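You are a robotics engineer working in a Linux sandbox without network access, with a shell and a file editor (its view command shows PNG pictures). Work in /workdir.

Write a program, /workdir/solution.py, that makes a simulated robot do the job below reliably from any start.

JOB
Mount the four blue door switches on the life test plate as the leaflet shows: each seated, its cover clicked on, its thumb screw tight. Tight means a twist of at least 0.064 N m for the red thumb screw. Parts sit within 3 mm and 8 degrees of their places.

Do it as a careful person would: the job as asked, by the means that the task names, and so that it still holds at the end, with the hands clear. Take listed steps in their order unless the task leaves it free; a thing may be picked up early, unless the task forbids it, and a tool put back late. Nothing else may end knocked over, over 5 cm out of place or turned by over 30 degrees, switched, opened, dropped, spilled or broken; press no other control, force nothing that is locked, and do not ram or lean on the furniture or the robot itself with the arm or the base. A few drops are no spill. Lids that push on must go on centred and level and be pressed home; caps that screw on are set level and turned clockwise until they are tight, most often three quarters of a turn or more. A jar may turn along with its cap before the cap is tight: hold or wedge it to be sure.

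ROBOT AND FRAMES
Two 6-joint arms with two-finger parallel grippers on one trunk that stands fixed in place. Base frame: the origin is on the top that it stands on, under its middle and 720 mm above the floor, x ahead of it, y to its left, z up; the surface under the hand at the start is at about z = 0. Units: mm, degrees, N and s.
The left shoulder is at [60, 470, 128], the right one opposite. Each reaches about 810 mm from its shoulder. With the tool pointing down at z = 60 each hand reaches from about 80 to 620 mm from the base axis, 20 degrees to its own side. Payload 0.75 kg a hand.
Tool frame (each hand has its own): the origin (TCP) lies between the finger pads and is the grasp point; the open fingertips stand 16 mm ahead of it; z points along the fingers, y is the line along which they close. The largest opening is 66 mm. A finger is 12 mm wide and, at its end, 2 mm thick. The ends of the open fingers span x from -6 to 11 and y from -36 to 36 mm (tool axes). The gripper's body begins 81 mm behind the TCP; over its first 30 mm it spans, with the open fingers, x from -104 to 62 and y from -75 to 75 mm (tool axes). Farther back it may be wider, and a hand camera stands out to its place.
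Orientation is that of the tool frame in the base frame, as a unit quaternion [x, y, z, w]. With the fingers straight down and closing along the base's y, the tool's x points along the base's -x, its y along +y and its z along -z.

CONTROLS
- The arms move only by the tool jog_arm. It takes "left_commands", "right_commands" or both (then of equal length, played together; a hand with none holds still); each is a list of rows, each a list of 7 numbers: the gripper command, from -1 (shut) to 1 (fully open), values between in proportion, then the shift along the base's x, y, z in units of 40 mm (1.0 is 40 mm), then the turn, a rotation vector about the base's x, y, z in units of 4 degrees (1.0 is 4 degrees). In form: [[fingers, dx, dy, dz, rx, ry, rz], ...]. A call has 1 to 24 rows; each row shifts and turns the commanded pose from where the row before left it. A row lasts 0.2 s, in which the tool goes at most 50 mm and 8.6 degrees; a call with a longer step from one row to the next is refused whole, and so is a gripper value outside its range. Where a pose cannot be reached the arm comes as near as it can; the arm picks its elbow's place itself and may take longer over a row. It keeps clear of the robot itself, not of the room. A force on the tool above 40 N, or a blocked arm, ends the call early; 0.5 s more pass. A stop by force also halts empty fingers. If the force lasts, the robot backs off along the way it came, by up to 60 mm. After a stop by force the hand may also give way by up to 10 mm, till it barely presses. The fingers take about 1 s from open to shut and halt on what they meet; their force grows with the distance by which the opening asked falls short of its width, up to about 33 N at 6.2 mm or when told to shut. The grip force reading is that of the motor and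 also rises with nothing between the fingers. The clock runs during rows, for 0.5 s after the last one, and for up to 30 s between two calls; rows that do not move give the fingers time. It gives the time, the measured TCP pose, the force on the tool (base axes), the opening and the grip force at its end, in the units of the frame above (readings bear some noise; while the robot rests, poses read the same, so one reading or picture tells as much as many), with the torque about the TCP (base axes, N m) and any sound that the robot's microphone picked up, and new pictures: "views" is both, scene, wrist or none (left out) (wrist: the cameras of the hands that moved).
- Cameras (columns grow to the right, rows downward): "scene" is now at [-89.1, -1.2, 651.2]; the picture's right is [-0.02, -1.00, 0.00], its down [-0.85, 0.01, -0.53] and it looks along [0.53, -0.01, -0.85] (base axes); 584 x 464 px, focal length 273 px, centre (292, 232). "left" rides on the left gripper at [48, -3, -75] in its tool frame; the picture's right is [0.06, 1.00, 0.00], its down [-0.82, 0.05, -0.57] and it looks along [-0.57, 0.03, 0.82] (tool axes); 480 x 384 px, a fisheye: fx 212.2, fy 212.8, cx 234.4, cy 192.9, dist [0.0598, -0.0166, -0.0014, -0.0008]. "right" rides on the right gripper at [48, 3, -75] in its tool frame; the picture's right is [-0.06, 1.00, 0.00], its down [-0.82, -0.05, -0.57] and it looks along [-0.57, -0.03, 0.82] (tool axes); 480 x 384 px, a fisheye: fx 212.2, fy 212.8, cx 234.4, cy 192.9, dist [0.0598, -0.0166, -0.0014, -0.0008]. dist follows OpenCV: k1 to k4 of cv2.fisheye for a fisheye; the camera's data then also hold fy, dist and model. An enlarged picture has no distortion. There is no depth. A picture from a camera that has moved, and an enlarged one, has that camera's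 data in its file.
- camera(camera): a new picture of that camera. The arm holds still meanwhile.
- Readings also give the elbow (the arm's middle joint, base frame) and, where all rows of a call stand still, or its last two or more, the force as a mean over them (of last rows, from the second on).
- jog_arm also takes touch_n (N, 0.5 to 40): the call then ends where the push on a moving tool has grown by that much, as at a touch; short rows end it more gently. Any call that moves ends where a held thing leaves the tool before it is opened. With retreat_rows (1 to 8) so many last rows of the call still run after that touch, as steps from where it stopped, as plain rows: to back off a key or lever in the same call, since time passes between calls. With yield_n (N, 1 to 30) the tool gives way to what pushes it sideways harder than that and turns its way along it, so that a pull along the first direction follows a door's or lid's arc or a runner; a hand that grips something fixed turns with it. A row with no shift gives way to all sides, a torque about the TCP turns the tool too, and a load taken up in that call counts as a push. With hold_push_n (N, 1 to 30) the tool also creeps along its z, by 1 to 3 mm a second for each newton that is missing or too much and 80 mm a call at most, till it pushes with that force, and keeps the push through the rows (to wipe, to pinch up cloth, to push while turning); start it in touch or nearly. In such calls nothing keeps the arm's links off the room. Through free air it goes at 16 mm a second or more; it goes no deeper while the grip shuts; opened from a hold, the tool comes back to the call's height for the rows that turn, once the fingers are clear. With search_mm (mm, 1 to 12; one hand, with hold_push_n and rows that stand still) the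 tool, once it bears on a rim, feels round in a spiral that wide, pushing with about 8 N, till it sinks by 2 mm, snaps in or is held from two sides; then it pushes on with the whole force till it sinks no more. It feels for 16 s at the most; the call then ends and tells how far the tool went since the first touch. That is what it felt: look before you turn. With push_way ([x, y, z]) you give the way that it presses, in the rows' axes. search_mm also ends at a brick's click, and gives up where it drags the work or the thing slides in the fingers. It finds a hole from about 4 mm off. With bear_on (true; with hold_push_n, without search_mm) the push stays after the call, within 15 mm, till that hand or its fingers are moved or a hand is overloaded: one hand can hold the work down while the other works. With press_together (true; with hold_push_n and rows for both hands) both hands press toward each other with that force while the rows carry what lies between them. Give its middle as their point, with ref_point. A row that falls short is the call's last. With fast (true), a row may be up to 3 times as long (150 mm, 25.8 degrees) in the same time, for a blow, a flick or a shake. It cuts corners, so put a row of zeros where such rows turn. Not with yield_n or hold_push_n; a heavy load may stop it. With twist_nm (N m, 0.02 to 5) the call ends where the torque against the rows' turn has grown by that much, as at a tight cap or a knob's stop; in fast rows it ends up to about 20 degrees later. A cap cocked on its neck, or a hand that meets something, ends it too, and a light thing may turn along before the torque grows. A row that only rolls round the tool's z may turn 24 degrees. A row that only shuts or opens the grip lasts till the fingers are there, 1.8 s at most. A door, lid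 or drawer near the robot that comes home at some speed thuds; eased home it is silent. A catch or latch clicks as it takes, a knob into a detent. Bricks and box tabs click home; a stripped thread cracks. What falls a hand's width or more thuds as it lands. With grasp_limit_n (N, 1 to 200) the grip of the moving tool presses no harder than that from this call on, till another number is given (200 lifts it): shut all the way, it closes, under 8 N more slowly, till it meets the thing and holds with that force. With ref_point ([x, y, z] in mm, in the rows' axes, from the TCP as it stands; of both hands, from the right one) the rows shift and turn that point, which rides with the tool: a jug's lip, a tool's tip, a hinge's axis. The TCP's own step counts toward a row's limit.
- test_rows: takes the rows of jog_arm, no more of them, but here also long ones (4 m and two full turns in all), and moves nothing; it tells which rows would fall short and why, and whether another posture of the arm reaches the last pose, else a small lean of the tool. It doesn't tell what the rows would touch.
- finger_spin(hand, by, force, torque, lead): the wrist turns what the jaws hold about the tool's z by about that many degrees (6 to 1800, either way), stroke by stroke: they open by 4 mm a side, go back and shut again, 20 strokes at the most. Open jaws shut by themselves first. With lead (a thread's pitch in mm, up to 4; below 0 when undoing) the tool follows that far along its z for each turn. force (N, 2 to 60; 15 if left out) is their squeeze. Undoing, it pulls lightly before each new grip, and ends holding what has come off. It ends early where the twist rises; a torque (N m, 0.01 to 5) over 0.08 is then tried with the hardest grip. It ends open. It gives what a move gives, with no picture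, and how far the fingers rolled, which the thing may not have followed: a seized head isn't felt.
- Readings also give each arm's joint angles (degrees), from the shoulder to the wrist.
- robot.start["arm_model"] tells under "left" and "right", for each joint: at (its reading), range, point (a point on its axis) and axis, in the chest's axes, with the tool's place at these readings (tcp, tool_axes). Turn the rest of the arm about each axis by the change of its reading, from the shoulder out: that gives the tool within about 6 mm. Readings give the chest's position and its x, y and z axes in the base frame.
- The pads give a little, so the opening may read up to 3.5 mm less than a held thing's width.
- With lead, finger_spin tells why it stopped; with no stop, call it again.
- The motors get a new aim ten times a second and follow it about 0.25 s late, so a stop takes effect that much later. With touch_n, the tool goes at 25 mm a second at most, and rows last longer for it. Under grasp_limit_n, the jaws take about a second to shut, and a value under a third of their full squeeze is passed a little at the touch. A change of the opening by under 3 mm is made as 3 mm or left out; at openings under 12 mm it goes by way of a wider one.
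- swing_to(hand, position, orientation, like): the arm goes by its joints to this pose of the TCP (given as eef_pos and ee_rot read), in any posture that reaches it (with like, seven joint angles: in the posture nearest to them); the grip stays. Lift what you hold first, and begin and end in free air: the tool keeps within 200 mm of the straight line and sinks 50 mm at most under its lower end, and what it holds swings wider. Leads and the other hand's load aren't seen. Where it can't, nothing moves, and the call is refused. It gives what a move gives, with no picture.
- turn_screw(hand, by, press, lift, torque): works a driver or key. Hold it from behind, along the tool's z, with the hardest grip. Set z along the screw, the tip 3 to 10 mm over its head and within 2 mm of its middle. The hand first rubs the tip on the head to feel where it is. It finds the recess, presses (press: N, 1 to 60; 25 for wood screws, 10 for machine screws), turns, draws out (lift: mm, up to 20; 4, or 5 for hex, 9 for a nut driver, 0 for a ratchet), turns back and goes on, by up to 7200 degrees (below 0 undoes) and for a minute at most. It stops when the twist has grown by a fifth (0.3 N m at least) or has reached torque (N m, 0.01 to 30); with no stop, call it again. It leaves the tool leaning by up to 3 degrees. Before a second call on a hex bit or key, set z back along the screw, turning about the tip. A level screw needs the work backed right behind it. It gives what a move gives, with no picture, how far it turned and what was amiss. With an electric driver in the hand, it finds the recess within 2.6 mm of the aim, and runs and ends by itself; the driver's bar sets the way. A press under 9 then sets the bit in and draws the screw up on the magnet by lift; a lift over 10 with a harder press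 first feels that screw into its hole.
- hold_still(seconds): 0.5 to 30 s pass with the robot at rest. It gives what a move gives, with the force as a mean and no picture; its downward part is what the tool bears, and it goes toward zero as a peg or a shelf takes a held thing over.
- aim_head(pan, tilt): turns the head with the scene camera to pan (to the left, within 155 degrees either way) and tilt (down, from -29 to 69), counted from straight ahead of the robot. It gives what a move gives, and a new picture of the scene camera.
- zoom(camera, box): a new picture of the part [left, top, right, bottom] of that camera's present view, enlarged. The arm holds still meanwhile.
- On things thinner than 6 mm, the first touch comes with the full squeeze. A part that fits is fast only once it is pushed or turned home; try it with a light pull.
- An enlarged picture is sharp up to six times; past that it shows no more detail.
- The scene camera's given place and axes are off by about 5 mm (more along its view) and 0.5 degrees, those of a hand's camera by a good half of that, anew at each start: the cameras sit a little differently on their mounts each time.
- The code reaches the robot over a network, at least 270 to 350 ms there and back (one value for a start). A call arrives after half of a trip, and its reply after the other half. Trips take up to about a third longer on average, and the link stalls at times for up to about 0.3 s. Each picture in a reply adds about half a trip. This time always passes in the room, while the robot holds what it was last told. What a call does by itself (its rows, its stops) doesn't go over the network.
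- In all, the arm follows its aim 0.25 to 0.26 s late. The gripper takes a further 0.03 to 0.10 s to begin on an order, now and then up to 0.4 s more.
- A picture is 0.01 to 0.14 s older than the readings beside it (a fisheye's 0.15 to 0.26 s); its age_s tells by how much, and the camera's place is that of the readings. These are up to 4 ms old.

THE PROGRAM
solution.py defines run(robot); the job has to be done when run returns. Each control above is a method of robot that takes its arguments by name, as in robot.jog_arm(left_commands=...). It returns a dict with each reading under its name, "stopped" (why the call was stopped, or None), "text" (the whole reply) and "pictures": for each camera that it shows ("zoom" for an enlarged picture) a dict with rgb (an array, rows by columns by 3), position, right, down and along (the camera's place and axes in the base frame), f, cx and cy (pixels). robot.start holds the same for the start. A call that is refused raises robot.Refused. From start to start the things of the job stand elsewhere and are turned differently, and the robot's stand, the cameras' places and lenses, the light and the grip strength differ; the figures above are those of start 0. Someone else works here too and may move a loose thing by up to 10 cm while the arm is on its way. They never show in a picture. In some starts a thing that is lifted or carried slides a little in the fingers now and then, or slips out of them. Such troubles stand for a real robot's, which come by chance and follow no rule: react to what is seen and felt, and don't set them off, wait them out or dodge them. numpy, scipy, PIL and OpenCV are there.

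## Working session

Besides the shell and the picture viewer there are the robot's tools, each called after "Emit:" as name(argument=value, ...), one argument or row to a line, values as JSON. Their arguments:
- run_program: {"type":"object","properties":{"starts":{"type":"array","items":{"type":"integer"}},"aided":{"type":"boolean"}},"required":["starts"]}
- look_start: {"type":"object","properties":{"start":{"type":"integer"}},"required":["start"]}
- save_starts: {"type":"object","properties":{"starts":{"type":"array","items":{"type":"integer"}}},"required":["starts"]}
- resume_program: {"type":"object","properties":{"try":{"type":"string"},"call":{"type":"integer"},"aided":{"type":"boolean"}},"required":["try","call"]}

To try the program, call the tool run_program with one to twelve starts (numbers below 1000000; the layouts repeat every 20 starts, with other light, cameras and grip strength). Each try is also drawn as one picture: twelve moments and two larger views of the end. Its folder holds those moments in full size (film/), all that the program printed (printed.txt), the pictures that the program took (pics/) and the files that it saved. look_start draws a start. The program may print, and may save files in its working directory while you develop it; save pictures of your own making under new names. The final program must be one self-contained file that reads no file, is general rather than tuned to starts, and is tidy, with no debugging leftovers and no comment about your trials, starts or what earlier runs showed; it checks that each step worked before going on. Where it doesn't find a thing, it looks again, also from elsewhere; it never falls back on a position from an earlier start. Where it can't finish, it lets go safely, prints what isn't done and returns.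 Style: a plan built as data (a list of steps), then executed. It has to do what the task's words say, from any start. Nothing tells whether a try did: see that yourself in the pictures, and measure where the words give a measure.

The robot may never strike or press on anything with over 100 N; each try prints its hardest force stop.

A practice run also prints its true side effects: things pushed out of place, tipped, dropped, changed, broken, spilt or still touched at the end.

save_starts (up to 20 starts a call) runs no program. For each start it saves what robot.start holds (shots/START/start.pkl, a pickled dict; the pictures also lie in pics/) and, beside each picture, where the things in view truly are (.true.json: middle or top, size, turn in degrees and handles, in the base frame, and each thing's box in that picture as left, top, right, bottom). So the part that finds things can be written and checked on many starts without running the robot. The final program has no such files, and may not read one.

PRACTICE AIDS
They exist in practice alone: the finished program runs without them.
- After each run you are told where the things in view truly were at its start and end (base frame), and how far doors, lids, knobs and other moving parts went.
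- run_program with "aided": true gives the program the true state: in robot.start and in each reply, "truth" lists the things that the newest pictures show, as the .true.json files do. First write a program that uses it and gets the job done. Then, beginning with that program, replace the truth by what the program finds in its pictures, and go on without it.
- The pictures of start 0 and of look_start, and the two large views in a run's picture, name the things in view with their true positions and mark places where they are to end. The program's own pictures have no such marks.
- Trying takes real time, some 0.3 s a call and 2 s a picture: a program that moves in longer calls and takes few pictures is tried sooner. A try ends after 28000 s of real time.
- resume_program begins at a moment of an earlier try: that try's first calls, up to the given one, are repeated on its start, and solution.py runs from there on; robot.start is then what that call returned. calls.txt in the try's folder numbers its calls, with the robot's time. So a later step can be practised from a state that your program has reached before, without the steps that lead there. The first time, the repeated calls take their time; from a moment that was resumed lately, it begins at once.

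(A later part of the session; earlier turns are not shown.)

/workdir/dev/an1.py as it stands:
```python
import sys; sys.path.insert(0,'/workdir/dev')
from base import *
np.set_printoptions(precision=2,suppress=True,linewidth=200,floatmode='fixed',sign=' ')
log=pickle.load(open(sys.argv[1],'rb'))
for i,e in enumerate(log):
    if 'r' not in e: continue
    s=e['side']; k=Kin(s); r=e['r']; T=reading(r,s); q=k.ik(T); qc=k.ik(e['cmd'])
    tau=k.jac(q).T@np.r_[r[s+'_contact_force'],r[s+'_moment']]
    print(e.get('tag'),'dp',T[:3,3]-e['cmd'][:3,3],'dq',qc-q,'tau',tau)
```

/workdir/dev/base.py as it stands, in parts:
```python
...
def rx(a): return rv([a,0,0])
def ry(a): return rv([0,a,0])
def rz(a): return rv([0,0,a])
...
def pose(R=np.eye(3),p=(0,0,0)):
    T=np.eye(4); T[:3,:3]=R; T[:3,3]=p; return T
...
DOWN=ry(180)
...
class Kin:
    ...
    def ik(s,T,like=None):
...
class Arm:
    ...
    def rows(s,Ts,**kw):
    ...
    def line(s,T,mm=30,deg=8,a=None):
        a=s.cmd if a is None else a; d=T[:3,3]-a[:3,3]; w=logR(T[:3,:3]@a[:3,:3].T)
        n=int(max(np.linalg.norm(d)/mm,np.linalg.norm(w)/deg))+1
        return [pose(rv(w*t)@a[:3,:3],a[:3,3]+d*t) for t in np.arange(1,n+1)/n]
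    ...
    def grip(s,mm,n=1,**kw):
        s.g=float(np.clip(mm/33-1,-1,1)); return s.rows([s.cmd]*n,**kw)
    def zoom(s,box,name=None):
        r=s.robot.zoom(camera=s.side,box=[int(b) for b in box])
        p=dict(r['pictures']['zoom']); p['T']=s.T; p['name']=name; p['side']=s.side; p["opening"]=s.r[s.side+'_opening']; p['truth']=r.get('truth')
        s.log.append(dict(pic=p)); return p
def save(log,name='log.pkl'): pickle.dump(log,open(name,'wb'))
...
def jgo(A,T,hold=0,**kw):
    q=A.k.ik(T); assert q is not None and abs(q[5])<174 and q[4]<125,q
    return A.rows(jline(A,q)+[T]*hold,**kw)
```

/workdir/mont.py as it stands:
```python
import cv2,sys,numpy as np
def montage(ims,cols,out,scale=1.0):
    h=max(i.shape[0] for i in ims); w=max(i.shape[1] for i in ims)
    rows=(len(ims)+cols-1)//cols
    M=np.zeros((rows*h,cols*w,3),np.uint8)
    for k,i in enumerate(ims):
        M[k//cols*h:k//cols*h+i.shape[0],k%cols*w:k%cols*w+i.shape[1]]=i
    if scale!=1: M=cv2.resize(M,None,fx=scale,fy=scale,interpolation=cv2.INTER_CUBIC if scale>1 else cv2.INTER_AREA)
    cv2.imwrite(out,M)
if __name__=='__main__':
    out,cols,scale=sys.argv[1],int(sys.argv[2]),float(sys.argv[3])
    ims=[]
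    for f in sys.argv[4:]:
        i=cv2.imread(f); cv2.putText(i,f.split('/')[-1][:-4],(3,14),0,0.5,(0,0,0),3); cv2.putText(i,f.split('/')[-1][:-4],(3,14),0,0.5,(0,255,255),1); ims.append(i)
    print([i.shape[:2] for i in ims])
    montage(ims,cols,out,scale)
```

```bash
cd /workdir; python3 dev/an1.py runs/007_start0/log.pkl;  python3 dev/an1.py runs/007_start3/log.pkl
```

```text
None dp [-3.60  6.30 -3.40] dq [ 0.01  0.75 -1.86  0.23  0.42 -0.05] tau [ 0.27  0.41  1.29  0.10  0.78 -0.05]
hyst dp [-3.50  6.10 -3.40] dq [-0.04  0.75 -1.86  0.33  0.49 -0.12] tau [-0.07  0.51  1.30 -0.05  0.75 -0.04]
hyst dp [-1.87  6.17 -3.52] dq [-0.02  0.65 -1.73  0.68  0.57  0.05] tau [ 0.28  0.17  1.11  0.04  0.76 -0.04]
hyst dp [-1.29  5.98 -3.75] dq [-0.00  0.49 -1.53  0.72  0.44 -0.28] tau [ 0.02  0.01  0.90 -0.05  0.63 -0.05]
hyst dp [-1.05  6.24 -3.50] dq [ 0.08  0.49 -1.48  0.61  0.34 -0.04] tau [ 0.12  0.30  0.97 -0.02  0.55 -0.03]
hyst dp [-1.05  5.65 -3.55] dq [ 0.02  0.35 -1.27  0.64  0.20 -0.00] tau [ 0.23  0.25  1.21  0.03  0.78 -0.06]
hyst dp [ 0.09  5.71 -3.92] dq [ 0.12  0.17 -1.06  0.67  0.10  0.20] tau [-0.43  0.28  0.86 -0.23  0.50 -0.01]
hyst dp [-0.01  5.21 -3.69] dq [ 0.18  0.35 -1.30  0.42  0.48 -0.03] tau [-0.22  0.48  1.13 -0.17  0.61 -0.05]
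hyst dp [-3.11  1.51 -5.02] dq [-0.39 -0.12 -0.80  0.40  0.28 -0.59] tau [-0.14 -0.32 -0.24 -0.03 -0.02  0.02]
hyst dp [-4.45 -0.45 -6.65] dq [-0.71 -0.63 -0.31  0.53 -0.08 -1.06] tau [ 0.01 -0.34 -0.80  0.05 -0.45  0.03]
hyst dp [-3.55 -1.36 -9.40] dq [-0.58 -1.16 -0.01  0.29 -0.08 -0.86] tau [ 0.00 -0.14 -1.14  0.07 -0.79  0.06]
hyst dp [-3.59 -0.82 -9.75] dq [-0.59 -1.16 -0.09  0.40 -0.12 -0.67] tau [ 0.12 -0.01 -1.08  0.08 -0.77  0.06]
hyst dp [-3.37 -0.43 -9.62] dq [-0.48 -0.81 -0.62  0.25  0.49 -0.76] tau [ 0.28 -0.40 -1.35  0.12 -0.80  0.05]
hyst dp [-3.40 -1.20 -9.40] dq [-0.61 -0.92 -0.39  0.43  0.35 -0.95] tau [-0.22 -0.52 -1.34 -0.06 -0.77  0.04]
hyst dp [-2.87 -0.72 -9.19] dq [-0.44 -1.08 -0.11  0.23 -0.07 -0.40] tau [-0.27 -0.37 -1.26 -0.09 -0.78  0.02]
hyst dp [-3.49 -1.68 -9.19] dq [-0.61 -1.09 -0.09  0.33  0.00 -0.73] tau [-0.09 -0.16 -1.17  0.00 -0.79  0.04]
hyst dp [-2.94 -0.99 -8.79] dq [-0.50 -1.00 -0.16  0.33 -0.00 -0.87] tau [-0.23 -0.24 -1.09 -0.06 -0.69  0.07]
hyst dp [-3.34 -1.65 -8.41] dq [-0.63 -0.95 -0.16  0.41  0.05 -0.70] tau [ 0.67 -0.05 -1.01  0.32 -0.72  0.00]
hyst dp [-3.88 -1.06 -9.44] dq [-0.59 -0.87 -0.50  0.30  0.27 -0.90] tau [-0.11 -0.24 -1.03 -0.06 -0.62  0.03]
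hyst dp [-3.05 -1.21 -8.77] dq [-0.43 -0.89 -0.33  0.09  0.20 -0.26] tau [ 0.25 -0.16 -0.92  0.13 -0.63  0.03]
hyst dp [ 0.12  3.64 -7.44] dq [-0.00 -0.41 -0.83  0.73  0.38  0.02] tau [-0.21  0.09 -0.59 -0.15 -0.49 -0.04]
hyst dp [ 0.16  5.75 -5.81] dq [ 0.28  0.19 -1.43  0.45  0.71  0.52] tau [-0.21  0.37  1.15 -0.14  0.64 -0.04]
hyst dp [-0.44  4.91 -3.19] dq [-0.01  0.32 -1.14  0.83  0.35 -0.17] tau [-0.65  0.67  1.48 -0.28  0.77  0.00]
hyst dp [ 0.71  5.62 -2.89] dq [ 0.36  0.34 -1.10  0.34  0.34  0.47] tau [ 0.09  0.20  0.81 -0.01  0.49 -0.05]
hyst dp [-0.57  5.38 -3.09] dq [ 0.20  0.44 -1.30  0.35  0.41  0.33] tau [-0.27  0.26  0.97 -0.16  0.59 -0.01]
hyst dp [-0.80  5.70 -3.20] dq [ 0.09  0.53 -1.47  0.61  0.53 -0.18] tau [-0.23  0.45  1.20 -0.16  0.67 -0.06]
hold dp [-0.60  5.10 -2.60] dq [ 0.07  0.34 -1.05  0.59  0.14 -0.19] tau [ 0.08  0.32  0.74 -0.01  0.38 -0.01]
hold dp [-0.50  4.60 -2.40] dq [ 0.04  0.26 -0.89  0.59  0.05 -0.22] tau [ 0.12  0.07  0.57  0.00  0.46 -0.03]
hold dp [-0.70  4.10 -2.50] dq [ 0.02  0.26 -0.91  0.52  0.17 -0.23] tau [-0.50  0.36  0.68 -0.28  0.35 -0.04]
d1 dp [-1.76  3.03 -7.54] dq [-0.25 -0.27 -1.07  0.71  0.45 -0.34] tau [ 0.21  0.61  0.58  0.05  0.14 -0.02]
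d1 dp [-1.71  1.98 -6.00] dq [-0.26 -0.17 -0.93  0.52  0.52 -0.18] tau [-0.13  0.03  0.38 -0.08  0.25 -0.01]
d1 dp [-2.61  3.43 -7.40] dq [-0.29 -0.21 -1.07  0.70  0.38 -0.32] tau [ 0.41  0.18  0.20  0.09  0.07 -0.06]
d1 dp [-0.50  2.18 -7.82] dq [-0.15 -0.30 -1.04  0.63  0.78 -0.15] tau [ 0.06 -0.33 -0.91 -0.03 -0.56 -0.07]
d1 dp [-1.24  2.79 -5.74] dq [-0.12 -0.18 -0.87  0.45  0.33 -0.06] tau [-0.38  0.13  0.41 -0.14  0.23 -0.04]
d1 dp [-1.79  2.72 -6.06] dq [-0.25 -0.16 -0.92  0.68  0.37 -0.33] tau [ 0.39  0.30  0.62  0.11  0.32 -0.03]
d2 dp [-2.92  1.51 -8.57] dq [-0.50 -0.51 -0.81  0.81  0.18 -0.34] tau [ 0.03  0.30  0.66 -0.03  0.38 -0.00]
d2 dp [-0.93  0.30 -6.72] dq [-0.33 -0.46 -0.63  0.59  0.56 -0.10] tau [ 0.02 -0.13 -0.75 -0.03 -0.51 -0.02]
d2 dp [-1.80  1.35 -6.58] dq [-0.29 -0.29 -0.87  0.47  0.53 -0.09] tau [ 0.39  0.21  0.21  0.18  0.04 -0.01]
d2 dp [-3.35  1.91 -8.56] dq [-0.36 -0.47 -0.89  0.45  0.31 -0.41] tau [ 0.29 -0.31 -0.28  0.13 -0.05  0.02]
d2 dp [-2.05  2.35 -8.60] dq [-0.33 -0.38 -1.13  0.72  0.76 -0.44] tau [-0.35  0.21 -0.32 -0.13 -0.34  0.01]
d2 dp [-1.56  1.38 -6.10] dq [-0.32 -0.14 -1.00  0.58  0.76 -0.12] tau [-0.01  0.35  0.12 -0.01 -0.09  0.01]
d4 dp [-2.05  1.04 -7.92] dq [-0.39 -0.34 -1.04  0.58  0.80 -0.38] tau [ 0.02 -0.21 -0.57 -0.04 -0.37  0.00]
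d4 dp [-2.10  1.93 -7.31] dq [-0.30 -0.31 -0.94  0.56  0.60 -0.14] tau [ 0.37  0.15  0.03  0.19 -0.03 -0.00]
d4 dp [-0.93  1.36 -7.17] dq [-0.26 -0.32 -0.84  0.67  0.62 -0.20] tau [-0.38  0.18 -0.44 -0.14 -0.44 -0.03]
d4 dp [-2.67  1.50 -6.28] dq [-0.32 -0.16 -0.97  0.38  0.52 -0.26] tau [-0.36  0.50  0.02 -0.25 -0.26 -0.01]
d4 dp [-0.88  1.97 -6.58] dq [-0.30 -0.27 -0.90  0.81  0.62 -0.20] tau [ 0.25 -0.23 -1.13  0.06 -0.70 -0.02]
d4 dp [-1.84  1.86 -6.35] dq [-0.33 -0.32 -0.76  0.63  0.31 -0.31] tau [ 0.29  0.58  0.29  0.13 -0.06  0.02]
None dp [-2.00  6.20 -3.00] dq [ 0.16  0.57 -1.50  0.23  0.24 -0.12] tau [-0.04  0.22  0.74  0.03  0.48  0.02]
hyst dp [-1.90  6.00 -2.90] dq [ 0.19  0.60 -1.52  0.16  0.32 -0.08] tau [-0.11  0.47  1.02 -0.07  0.59 -0.01]
hyst dp [ 0.03  6.27 -3.32] dq [ 0.24  0.58 -1.59  0.54  0.68 -0.00] tau [ 0.30  0.35  0.97  0.07  0.54 -0.03]
hyst dp [-1.09  5.48 -3.25] dq [ 0.11  0.56 -1.53  0.43  0.59  0.02] tau [-0.05  0.06  0.85 -0.10  0.61 -0.07]
hyst dp [-0.95  5.94 -2.80] dq [ 0.20  0.61 -1.53  0.31  0.48  0.25] tau [ 0.68  0.32  1.06  0.15  0.63 -0.08]
hyst dp [ 0.25  5.85 -3.25] dq [ 0.28  0.51 -1.47  0.38  0.61 -0.02] tau [-0.50  0.02  0.80 -0.30  0.59 -0.06]
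hyst dp [-0.11  5.31 -3.62] dq [ 0.09  0.32 -1.24  0.63  0.38 -0.16] tau [ 0.05  0.56  0.93 -0.03  0.44 -0.03]
hyst dp [-0.21  5.01 -4.09] dq [ 0.08  0.29 -1.28  0.58  0.50 -0.06] tau [ 0.28  0.33  0.82  0.04  0.46 -0.07]
hyst dp [-3.71  0.81 -5.72] dq [-0.36 -0.17 -0.87  0.08  0.45 -0.37] tau [-0.23 -0.37 -0.30 -0.08 -0.05  0.04]
hyst dp [-3.15 -0.15 -7.35] dq [-0.41 -0.83 -0.13  0.20 -0.16 -0.57] tau [-0.34  0.04 -0.18 -0.10 -0.15  0.03]
hyst dp [ -2.85   0.14 -11.20] dq [-0.33 -1.18 -0.33  0.11  0.13 -0.45] tau [ 0.14 -0.04 -1.12  0.10 -0.84  0.02]
hyst dp [ -2.79  -0.22 -11.65] dq [-0.37 -1.45 -0.00  0.18 -0.21 -0.63] tau [-0.19 -0.03 -1.01  0.01 -0.72  0.04]
hyst dp [ -3.37   0.17 -11.52] dq [-0.27 -1.11 -0.52 -0.15  0.26 -0.10] tau [ 0.03 -0.39 -1.27  0.06 -0.78  0.03]
hyst dp [ -4.40  -0.20 -10.60] dq [-0.55 -0.92 -0.65  0.22  0.30 -0.49] tau [-0.31  0.04 -0.96 -0.09 -0.74  0.04]
hyst dp [ -3.77  -0.32 -11.59] dq [-0.49 -1.15 -0.47  0.21  0.20 -0.56] tau [-0.24  0.10 -1.00 -0.04 -0.79  0.04]
hyst dp [ -4.69  -0.28 -10.19] dq [-0.57 -1.05 -0.35  0.19 -0.17 -0.88] tau [ 0.27 -0.36 -1.08  0.14 -0.61  0.02]
hyst dp [ -3.84  -0.59 -10.79] dq [-0.50 -1.19 -0.24  0.19 -0.11 -0.38] tau [ 0.35 -0.23 -1.15  0.22 -0.73  0.06]
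hyst dp [ -3.34  -0.45 -10.51] dq [-0.39 -1.34  0.04  0.06 -0.45 -0.37] tau [-0.04 -0.48 -1.26  0.03 -0.74  0.07]
hyst dp [ -3.68  -0.56 -10.54] dq [-0.42 -0.80 -0.81  0.06  0.63 -0.69] tau [ 0.01 -0.03 -0.77  0.02 -0.57  0.04]
hyst dp [ -3.05  -0.51 -10.37] dq [-0.40 -1.03 -0.42  0.15  0.19 -0.25] tau [ 0.09 -0.16 -0.97  0.05 -0.65  0.02]
hyst dp [ 0.12  3.94 -8.84] dq [ 0.16 -0.42 -1.08  0.39  0.68  0.04] tau [ 0.06  0.13 -0.58 -0.06 -0.50 -0.05]
hyst dp [-0.94  5.75 -7.01] dq [ 0.25  0.15 -1.62  0.27  0.77  0.08] tau [-0.61  0.24  0.70 -0.25  0.42 -0.02]
hyst dp [-1.34  5.81 -2.99] dq [ 0.08  0.54 -1.43  0.57  0.38 -0.01] tau [ 0.16 -0.01  0.43  0.04  0.30 -0.02]
hyst dp [-1.49  4.92 -3.19] dq [ 0.02  0.35 -1.18  0.49  0.22  0.09] tau [ 0.07  0.40  1.15  0.00  0.66 -0.02]
hyst dp [-1.27  5.28 -3.99] dq [ 0.09  0.39 -1.41  0.43  0.47 -0.15] tau [-0.50 -0.06  0.82 -0.24  0.63 -0.02]
hyst dp [-0.50  5.50 -3.50] dq [ 0.18  0.36 -1.26  0.42  0.35 -0.04] tau [ 0.14  0.02  0.76 -0.01  0.53 -0.05]
hold dp [-1.10  4.90 -3.40] dq [ 0.08  0.34 -1.22  0.42  0.32 -0.14] tau [ 0.32  0.35  1.02  0.11  0.58 -0.02]
hold dp [-1.10  4.50 -3.30] dq [ 0.08  0.35 -1.20  0.35  0.40 -0.13] tau [-0.29  0.25  0.85 -0.16  0.53 -0.03]
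hold dp [-1.20  4.00 -3.10] dq [ 0.03  0.29 -1.08  0.35  0.32 -0.17] tau [-0.29  0.28  0.55 -0.12  0.26 -0.04]
d1 dp [-0.46  1.63 -8.64] dq [-0.19 -0.62 -0.71  0.64  0.55 -0.15] tau [ 0.28  0.35 -0.19  0.15 -0.34  0.01]
d1 dp [-0.61  1.38 -8.30] dq [-0.11 -0.60 -0.70  0.34  0.58 -0.22] tau [-0.22 -0.02 -0.56 -0.11 -0.44  0.01]
d1 dp [-0.81  2.63 -7.30] dq [-0.10 -0.41 -0.76  0.53  0.43 -0.19] tau [-0.14 -0.28 -0.85 -0.01 -0.47 -0.02]
d1 dp [-3.30  2.18 -9.22] dq [-0.29 -0.27 -1.37  0.33  0.72 -0.01] tau [-0.06  0.51  0.16 -0.09 -0.13 -0.04]
d1 dp [-2.04  1.79 -9.24] dq [-0.28 -0.31 -1.34  0.47  1.08 -0.24] tau [-0.07  0.31 -0.42 -0.09 -0.51  0.02]
d1 dp [-2.19  1.92 -7.66] dq [-0.20 -0.39 -0.87  0.32  0.42 -0.18] tau [-0.08  0.25 -0.13 -0.05 -0.18 -0.03]
d2 dp [-2.52  1.31 -7.47] dq [-0.33 -0.22 -1.07  0.46  0.61 -0.11] tau [-0.32 -0.49 -0.71 -0.13 -0.36  0.04]
d2 dp [-1.53  1.30 -8.42] dq [-0.23 -0.50 -0.90  0.39  0.58  0.04] tau [-0.17 -0.06 -0.02 -0.10  0.00 -0.02]
d2 dp [-0.90  0.65 -5.58] dq [-0.35 -0.44 -0.42  0.70  0.28 -0.41] tau [ 0.21  0.19 -0.22  0.05 -0.29 -0.02]
d2 dp [-2.65  0.81 -9.66] dq [-0.45 -0.69 -0.74  0.64  0.53 -0.44] tau [ 0.28 -0.09 -1.02  0.05 -0.74 -0.04]
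d2 dp [-4.45  1.45 -9.00] dq [-0.52 -0.40 -1.16  0.41  0.63 -0.41] tau [-0.06 -0.29 -0.54 -0.01 -0.28  0.03]
d2 dp [-2.76  1.98 -7.50] dq [-0.42 -0.15 -1.27  0.59  0.80 -0.22] tau [ 0.02  0.12 -0.58 -0.02 -0.52 -0.02]
d4 dp [-1.95  1.44 -9.52] dq [-0.34 -0.47 -1.16  0.54  0.89 -0.22] tau [-0.17  0.13 -0.37 -0.12 -0.37 -0.01]
d4 dp [-1.70  1.73 -6.61] dq [-0.19 -0.17 -1.04  0.35  0.81  0.02] tau [ 0.06  0.01 -0.37  0.03 -0.28  0.02]
d4 dp [-1.53  1.56 -8.77] dq [-0.23 -0.38 -1.07  0.48  0.75 -0.11] tau [-0.10  0.15 -0.51  0.04 -0.43  0.05]
d4 dp [-2.97  2.20 -8.98] dq [-0.28 -0.36 -1.20  0.34  0.62 -0.19] tau [ 0.15 -0.19 -0.11  0.04 -0.03 -0.01]
d4 dp [-1.78  1.97 -8.48] dq [-0.27 -0.40 -1.06  0.53  0.72 -0.22] tau [ 0.06  0.33 -0.26 -0.03 -0.32 -0.04]
d4 dp [-3.24  3.06 -8.45] dq [-0.37 -0.19 -1.37  0.59  0.63 -0.26] tau [ 0.07  0.26  0.21 -0.00  0.02 -0.02]
```

```bash
cd /workdir; cat > solution.py <<'E'
import sys; sys.path.insert(0,'/workdir/dev')
from base import *
def run(robot):
    log=[]
    try: go(robot,log)
    finally: save(log)
def go(robot,log):
    L=Arm(robot,'left',log); R=Arm(robot,'right',log)
    def where(name,near):
        r=robot.camera(camera='scene')
        t=min([t for t in r['truth'] if t['name'].startswith(name)],key=lambda t:np.linalg.norm(np.array(t['centre'][:2])-near))
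        return np.array(t['centre']),t['yaw']
    def look(A,p,yaw,tilt,name,d=40,h=62,roll=0):
        Rm=rz(yaw)@DOWN@ry(tilt)@rx(roll)
        T=pose(Rm,np.array(p)-Rm[:,2]*d+[0,0,5]); q=A.k.ik(T)
        if q is None or abs(q[5])>172 or q[4]>120: print('skip',name,yaw); return
        U=A.cmd.copy(); U[2,3]=max(U[2,3],100); V=T.copy(); V[2,3]+=40
        A.rows(A.line(U)); jgo(A,V); A.go(T,hold=2)
        A.zoom([235-h,140-h,235+h,140+h],name)
    jgo(L,pose(DOWN,[300,400,200]))
    p,y=where('blue',[338,334])
    for dy,t in ((0,0),(90,0),(180,0),(-90,0),(90,-25),(-90,-25),(45,-15),(0,-25),(180,-25),(0,30)): look(L,p+[0,0,10],y+dy,t,'sw')
    p,y=where('blue',[181,288])
    for dy,t in ((90,-25),(-90,-25),(180,-10),(-90,20)): look(L,p+[0,0,10],y+dy,t,'swt')
    for yaw,t in ((0,0),(-90,0),(-170,0),(60,0),(0,30),(-90,-20)): look(L,[340,125,30],yaw,t,'socket',h=70)
    look(L,[418,110,16],0,0,'holder');look(L,[400,110,16],-40,25,'holder')
    look(L,[343,250,16],0,10,'carrier',h=90)
    p,y=where('red',[209,10])
    for dy,t in ((0,0),(-90,0),(-180,0),(-45,0)): look(L,p,y+dy,t,'screw',h=50)
    U=L.cmd.copy(); U[2,3]=150; L.go(U); jgo(L,pose(DOWN,[300,400,200]))
    L.zoom([130,110,340,260],'fingers'); L.grip(20,n=5); L.zoom([160,100,310,250],'fingers'); L.grip(0,n=5); L.zoom([160,100,310,250],'fingers')
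    jgo(R,pose(DOWN,[250,-200,200]))
    p,y=where('grey',[276,-162])
    for dy,t in ((0,0),(90,0),(180,0),(-90,0),(90,-25),(180,-25),(0,-25),(0,30)): look(R,p,y+dy,t,'cover')
    p,y=where('red',[313,-226])
    for dy,t in ((90,0),(-90,0),(90,30),(0,-20),(180,-20)): look(R,p,y+dy,t,'screw',h=50)
E
```

```text
(no output)
```

Emit:
run_program(
  starts=[0],
  aided=true,
)

```text
start 0: the program ran to its end; ended at 296 s after 164 calls; force stops 0; side effects: none; picture: runs/008_start0/film.png
truly, at the start (base frame, mm): blue door switch middle [144.0, 188.0, 8.0], turned -172.0 degrees; blue door switch middle [338.0, 334.0, 14.0], turned 157.0 degrees; blue door switch middle [440.0, 180.0, 8.0], turned -134.0 degrees; blue door switch middle [181.0, 288.0, 8.0], turned 122.0 degrees; grey switch cover middle [349.0, -103.0, 8.0], turned -22.0 degrees; red thumb screw middle [464.0, -62.0, 10.0], turned 23.0 degrees; grey switch cover middle [199.0, -109.0, 8.0], turned 41.0 degrees; red thumb screw middle [313.0, -226.0, 10.0], turned -30.0 degrees; grey switch cover middle [422.0, -143.0, 8.0], turned -11.0 degrees; red thumb screw middle [141.0, 76.0, 10.0], turned -107.0 degrees; grey switch cover middle [276.0, -162.0, 8.0], turned -32.0 degrees; red thumb screw middle [209.0, 10.0, 10.0], turned 51.0 degrees; black rubber boot middle [388.0, -570.0, 11.0], turned -90.0 degrees; leaflet middle [587.0, -470.0, 133.0], turned -90.0 degrees; coil spring middle [373.0, -319.0, 23.0], turned -90.0 degrees; brown switch housing middle [290.0, -568.0, 18.0], turned -78.0 degrees
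truly, at the end (base frame, mm): blue door switch middle [144.0, 188.0, 8.0], turned -172.0 degrees; blue door switch middle [338.0, 334.0, 14.0], turned 157.0 degrees; blue door switch middle [440.0, 180.0, 8.0], turned -134.0 degrees; blue door switch middle [181.0, 288.0, 8.0], turned 122.0 degrees; grey switch cover middle [349.0, -103.0, 8.0], turned -22.0 degrees; red thumb screw middle [464.0, -62.0, 10.0], turned 23.0 degrees; grey switch cover middle [199.0, -109.0, 8.0], turned 41.0 degrees; red thumb screw middle [313.0, -226.0, 10.0], turned -30.0 degrees; grey switch cover middle [422.0, -143.0, 8.0], turned -11.0 degrees; red thumb screw middle [141.0, 76.0, 10.0], turned -107.0 degrees; grey switch cover middle [276.0, -162.0, 8.0], turned -32.0 degrees; red thumb screw middle [128.0, -63.0, 10.0], turned -131.0 degrees; steel switch plate middle [314.0, -305.0, 21.0], turned -180.0 degrees; white plunger middle [373.0, -293.0, 19.0], turned -90.0 degrees; small kit board middle [338.0, -305.0, 11.0], turned -90.0 degrees; boot tip middle [264.0, -155.0, 18.0], slid to 0.0 (shut 0.0, open 4.0)
truly, parts that move: switch plunger slides from 0 (shut) to 8 (open) mm: 0 at the start, 0 to 0 on the way, 0 at the end; boot tip slides from 0 (shut) to 4 (open) mm: 0 at the start, 0 to 0 on the way, 0 at the end
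skip sw 157.0
skip sw 157.0
skip holder -40
skip cover -122.0
```

```bash
cd /workdir; cat runs/008_start0/printed.txt; ls runs/008_start0/pics/*zoom.png | wc -l; python3 mont.py pics/a.png 4 0.85 $(ls runs/008_start0/pics/*zoom.png | head -12);  python3 mont.py pics/b.png 4 0.85 $(ls runs/008_start0/pics/*zoom.png | tail -n +13 | head -16); python3 mont.py pics/c.png 4 0.85 $(ls runs/008_start0/pics/*zoom.png | tail -n +29)
```

```text
skip sw 157.0
skip sw 157.0
skip holder -40
skip cover -122.0
39
[(480, 480), (480, 480), (480, 480), (480, 480), (480, 480), (480, 480), (480, 480), (480, 480), (480, 480), (480, 480), (480, 480), (480, 480)]
[(480, 480), (480, 480), (480, 480), (480, 480), (480, 480), (480, 480), (480, 480), (480, 480), (480, 480), (480, 480), (480, 480), (480, 480), (480, 480), (480, 480), (480, 480), (480, 480)]
[(480, 480), (480, 480), (480, 480), (480, 480), (480, 480), (480, 480), (480, 480), (480, 480), (480, 480), (480, 480), (480, 480)]
```

View /workdir/pics/a.png

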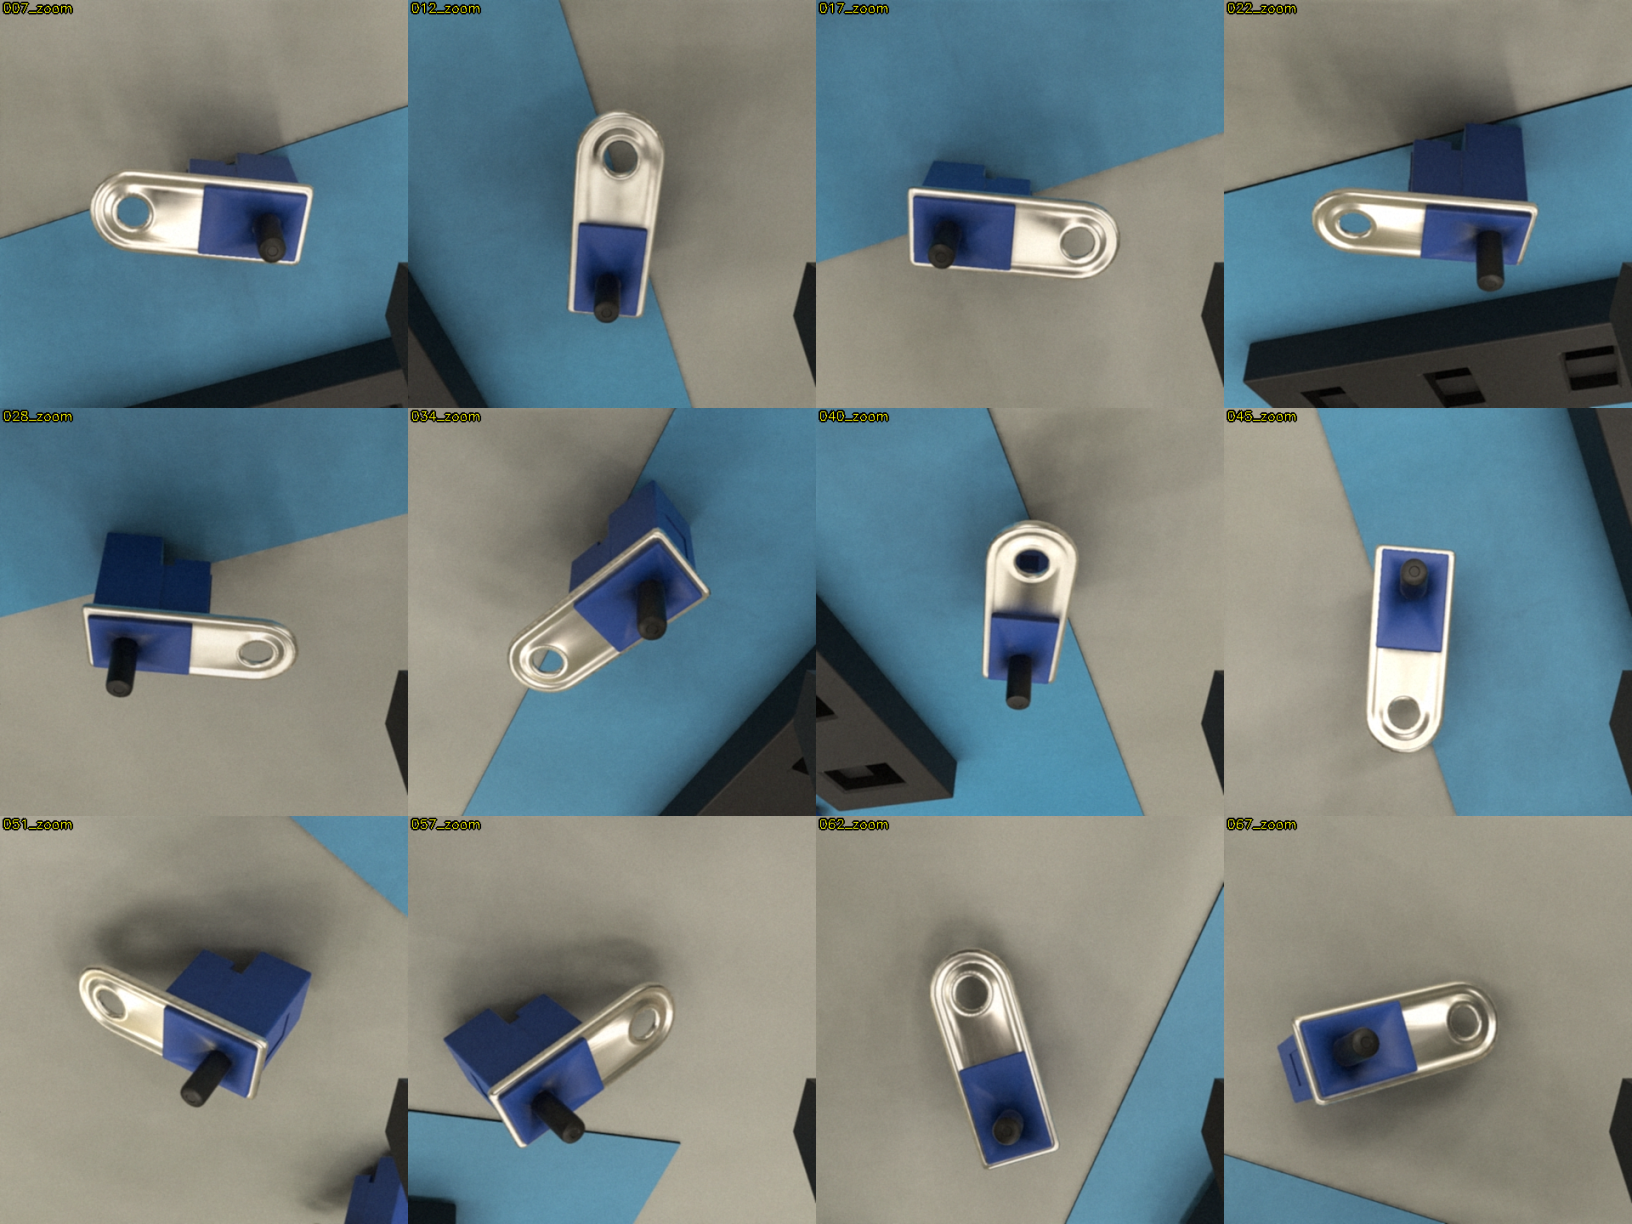

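View /workdir/pics/b.png

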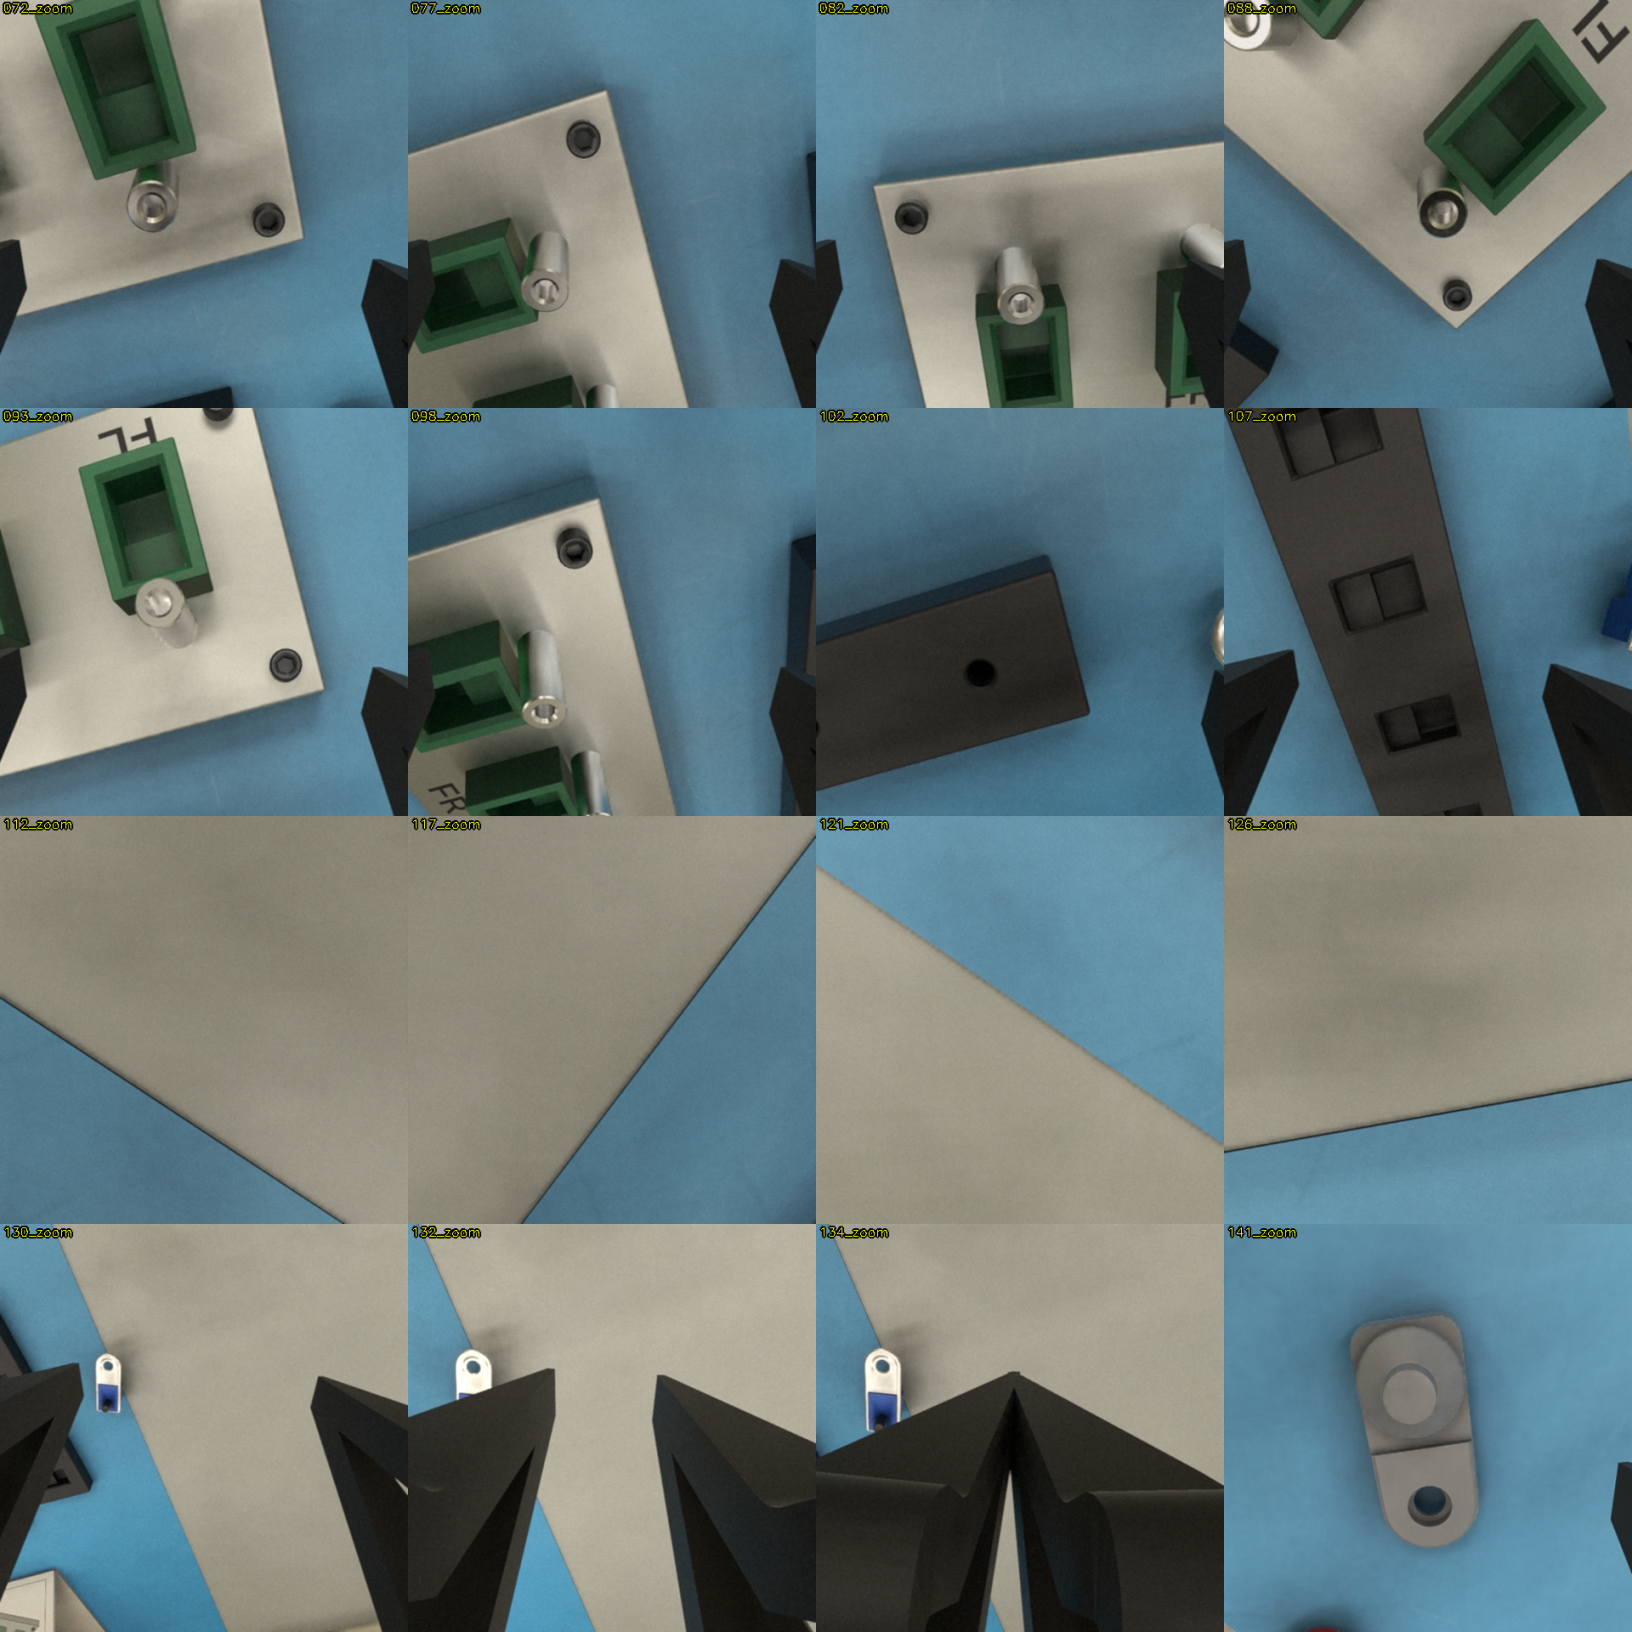

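View /workdir/pics/c.png

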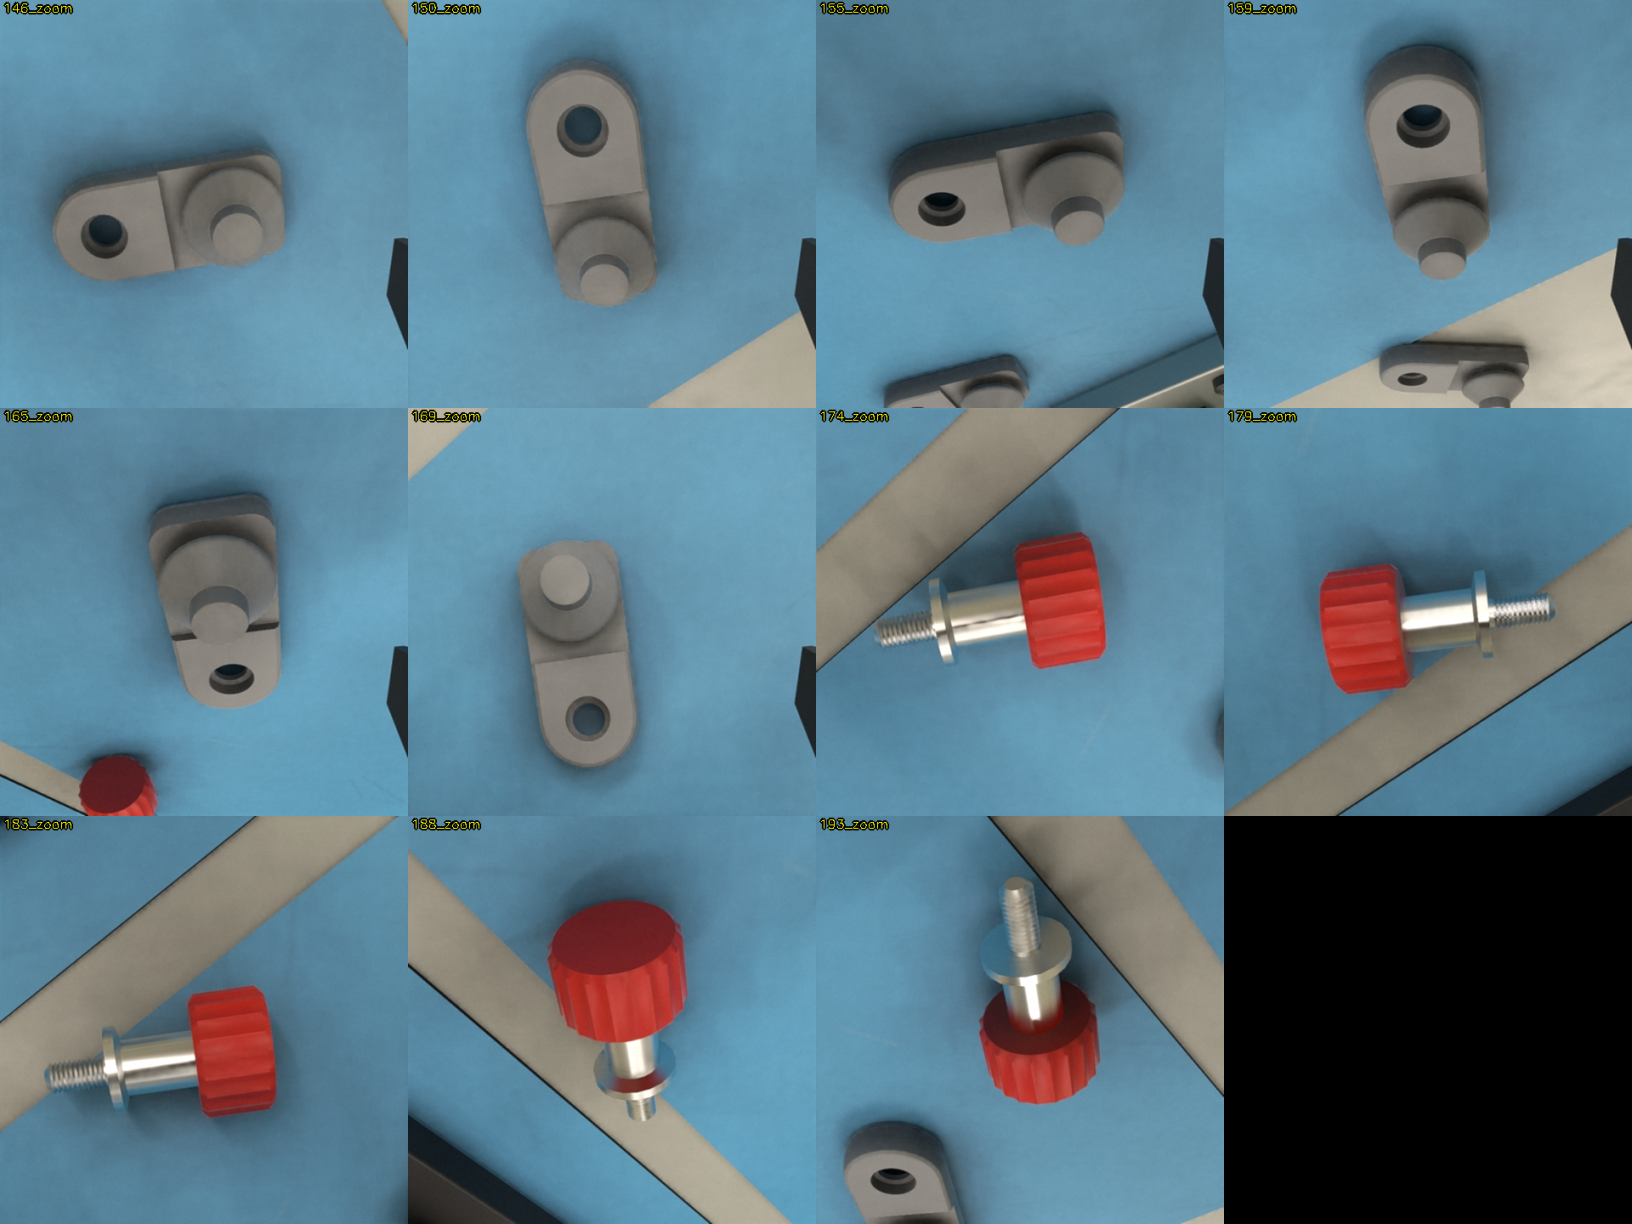

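```bash
cd /workdir; python3 - <<'E'
import pickle,json
log=pickle.load(open('runs/008_start0/log.pkl','rb'))
for i,e in enumerate(log):
    if 'r' in e:
        ex=[l for l in e['r']['text'].split('\n') if not any(l.startswith(x) for x in ('clock','left_','right_','chest','head','left joints','right joints'))]
        if ex: print(i,ex,e['r'][e['side']+'_joint angles'])
for i in range(20):
    for c in ('scene','left','right'):
        d=json.load(open(f'shots/{i}/pics/000_{c}.true.json'))
        o=[(t['name'],t['centre'],t.get('yaw'),t.get('size')) for t in d['things'] if t['name'] not in('blue door switch','grey switch cover','red thumb screw','boot tip','switch plunger','black rubber boot','coil spring','brown switch housing','white plunger','steel switch plate')]
        if o and c!='scene': print(i,c,o)
E
```

```text
38 ["left hand out of reach, approached as far as the arm can: row 1 (row 1: the arm would meet the robot's body; short by 4.0 mm and 8.0 degrees)"] [76.3, -15.4, 0.0, 135.2, -19.4, 72.6, 96.8]
0 left [('leaflet', [587.0, -470.0, 133.0], -90.0, [420.0, 193.0, 265.0])]
0 right [('leaflet', [587.0, -470.0, 133.0], -90.0, [420.0, 193.0, 265.0])]
3 left [('leaflet', [587.0, -470.0, 133.0], -90.0, [420.0, 193.0, 265.0])]
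3 right [('leaflet', [587.0, -470.0, 133.0], -90.0, [420.0, 193.0, 265.0])]
4 left [('leaflet', [493.0, 139.0, 133.0], -87.0, [420.0, 193.0, 265.0])]
4 right [('leaflet', [493.0, 139.0, 133.0], -87.0, [420.0, 193.0, 265.0])]
5 left [('screw holder', [318.0, 50.0, 8.0], -90.0, [160.0, 32.0, 16.0])]
5 right [('screw holder', [318.0, 50.0, 8.0], -90.0, [160.0, 32.0, 16.0])]
8 left [('screw holder', [418.0, 50.0, 8.0], -90.0, [160.0, 32.0, 16.0])]
8 right [('screw holder', [418.0, 50.0, 8.0], -90.0, [160.0, 32.0, 16.0])]
10 left [('screw holder', [418.0, 100.0, 8.0], -90.0, [160.0, 32.0, 16.0])]
10 right [('screw holder', [418.0, 100.0, 8.0], -90.0, [160.0, 32.0, 16.0])]
11 left [('leaflet', [587.0, -470.0, 133.0], -90.0, [420.0, 193.0, 265.0])]
11 right [('leaflet', [587.0, -470.0, 133.0], -90.0, [420.0, 193.0, 265.0])]
12 left [('screw holder', [418.0, 50.0, 8.0], -90.0, [160.0, 32.0, 16.0])]
12 right [('screw holder', [418.0, 50.0, 8.0], -90.0, [160.0, 32.0, 16.0])]
13 left [('screw holder', [368.0, 50.0, 8.0], -90.0, [160.0, 32.0, 16.0])]
13 right [('screw holder', [368.0, 50.0, 8.0], -90.0, [160.0, 32.0, 16.0])]
14 left [('screw holder', [418.0, 50.0, 8.0], -90.0, [160.0, 32.0, 16.0])]
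14 right [('screw holder', [418.0, 50.0, 8.0], -90.0, [160.0, 32.0, 16.0])]
15 left [('screw holder', [418.0, 50.0, 8.0], -90.0, [160.0, 32.0, 16.0]), ('switch carrier', [343.0, 250.0, 8.0], -90.0, [50.0, 176.0, 16.0])]
15 right [('screw holder', [418.0, 50.0, 8.0], -90.0, [160.0, 32.0, 16.0]), ('switch carrier', [343.0, 250.0, 8.0], -90.0, [50.0, 176.0, 16.0])]
16 left [('leaflet', [537.0, -420.0, 133.0], -90.0, [420.0, 193.0, 265.0])]
16 right [('leaflet', [537.0, -420.0, 133.0], -90.0, [420.0, 193.0, 265.0])]
17 left [('screw holder', [418.0, 50.0, 8.0], -90.0, [160.0, 32.0, 16.0])]
17 right [('screw holder', [418.0, 50.0, 8.0], -90.0, [160.0, 32.0, 16.0])]
18 left [('screw holder', [418.0, 100.0, 8.0], -90.0, [160.0, 32.0, 16.0])]
18 right [('screw holder', [418.0, 100.0, 8.0], -90.0, [160.0, 32.0, 16.0])]
19 left [('switch carrier', [343.0, 250.0, 8.0], -90.0, [50.0, 176.0, 16.0])]
19 right [('switch carrier', [343.0, 250.0, 8.0], -90.0, [50.0, 176.0, 16.0])]
```

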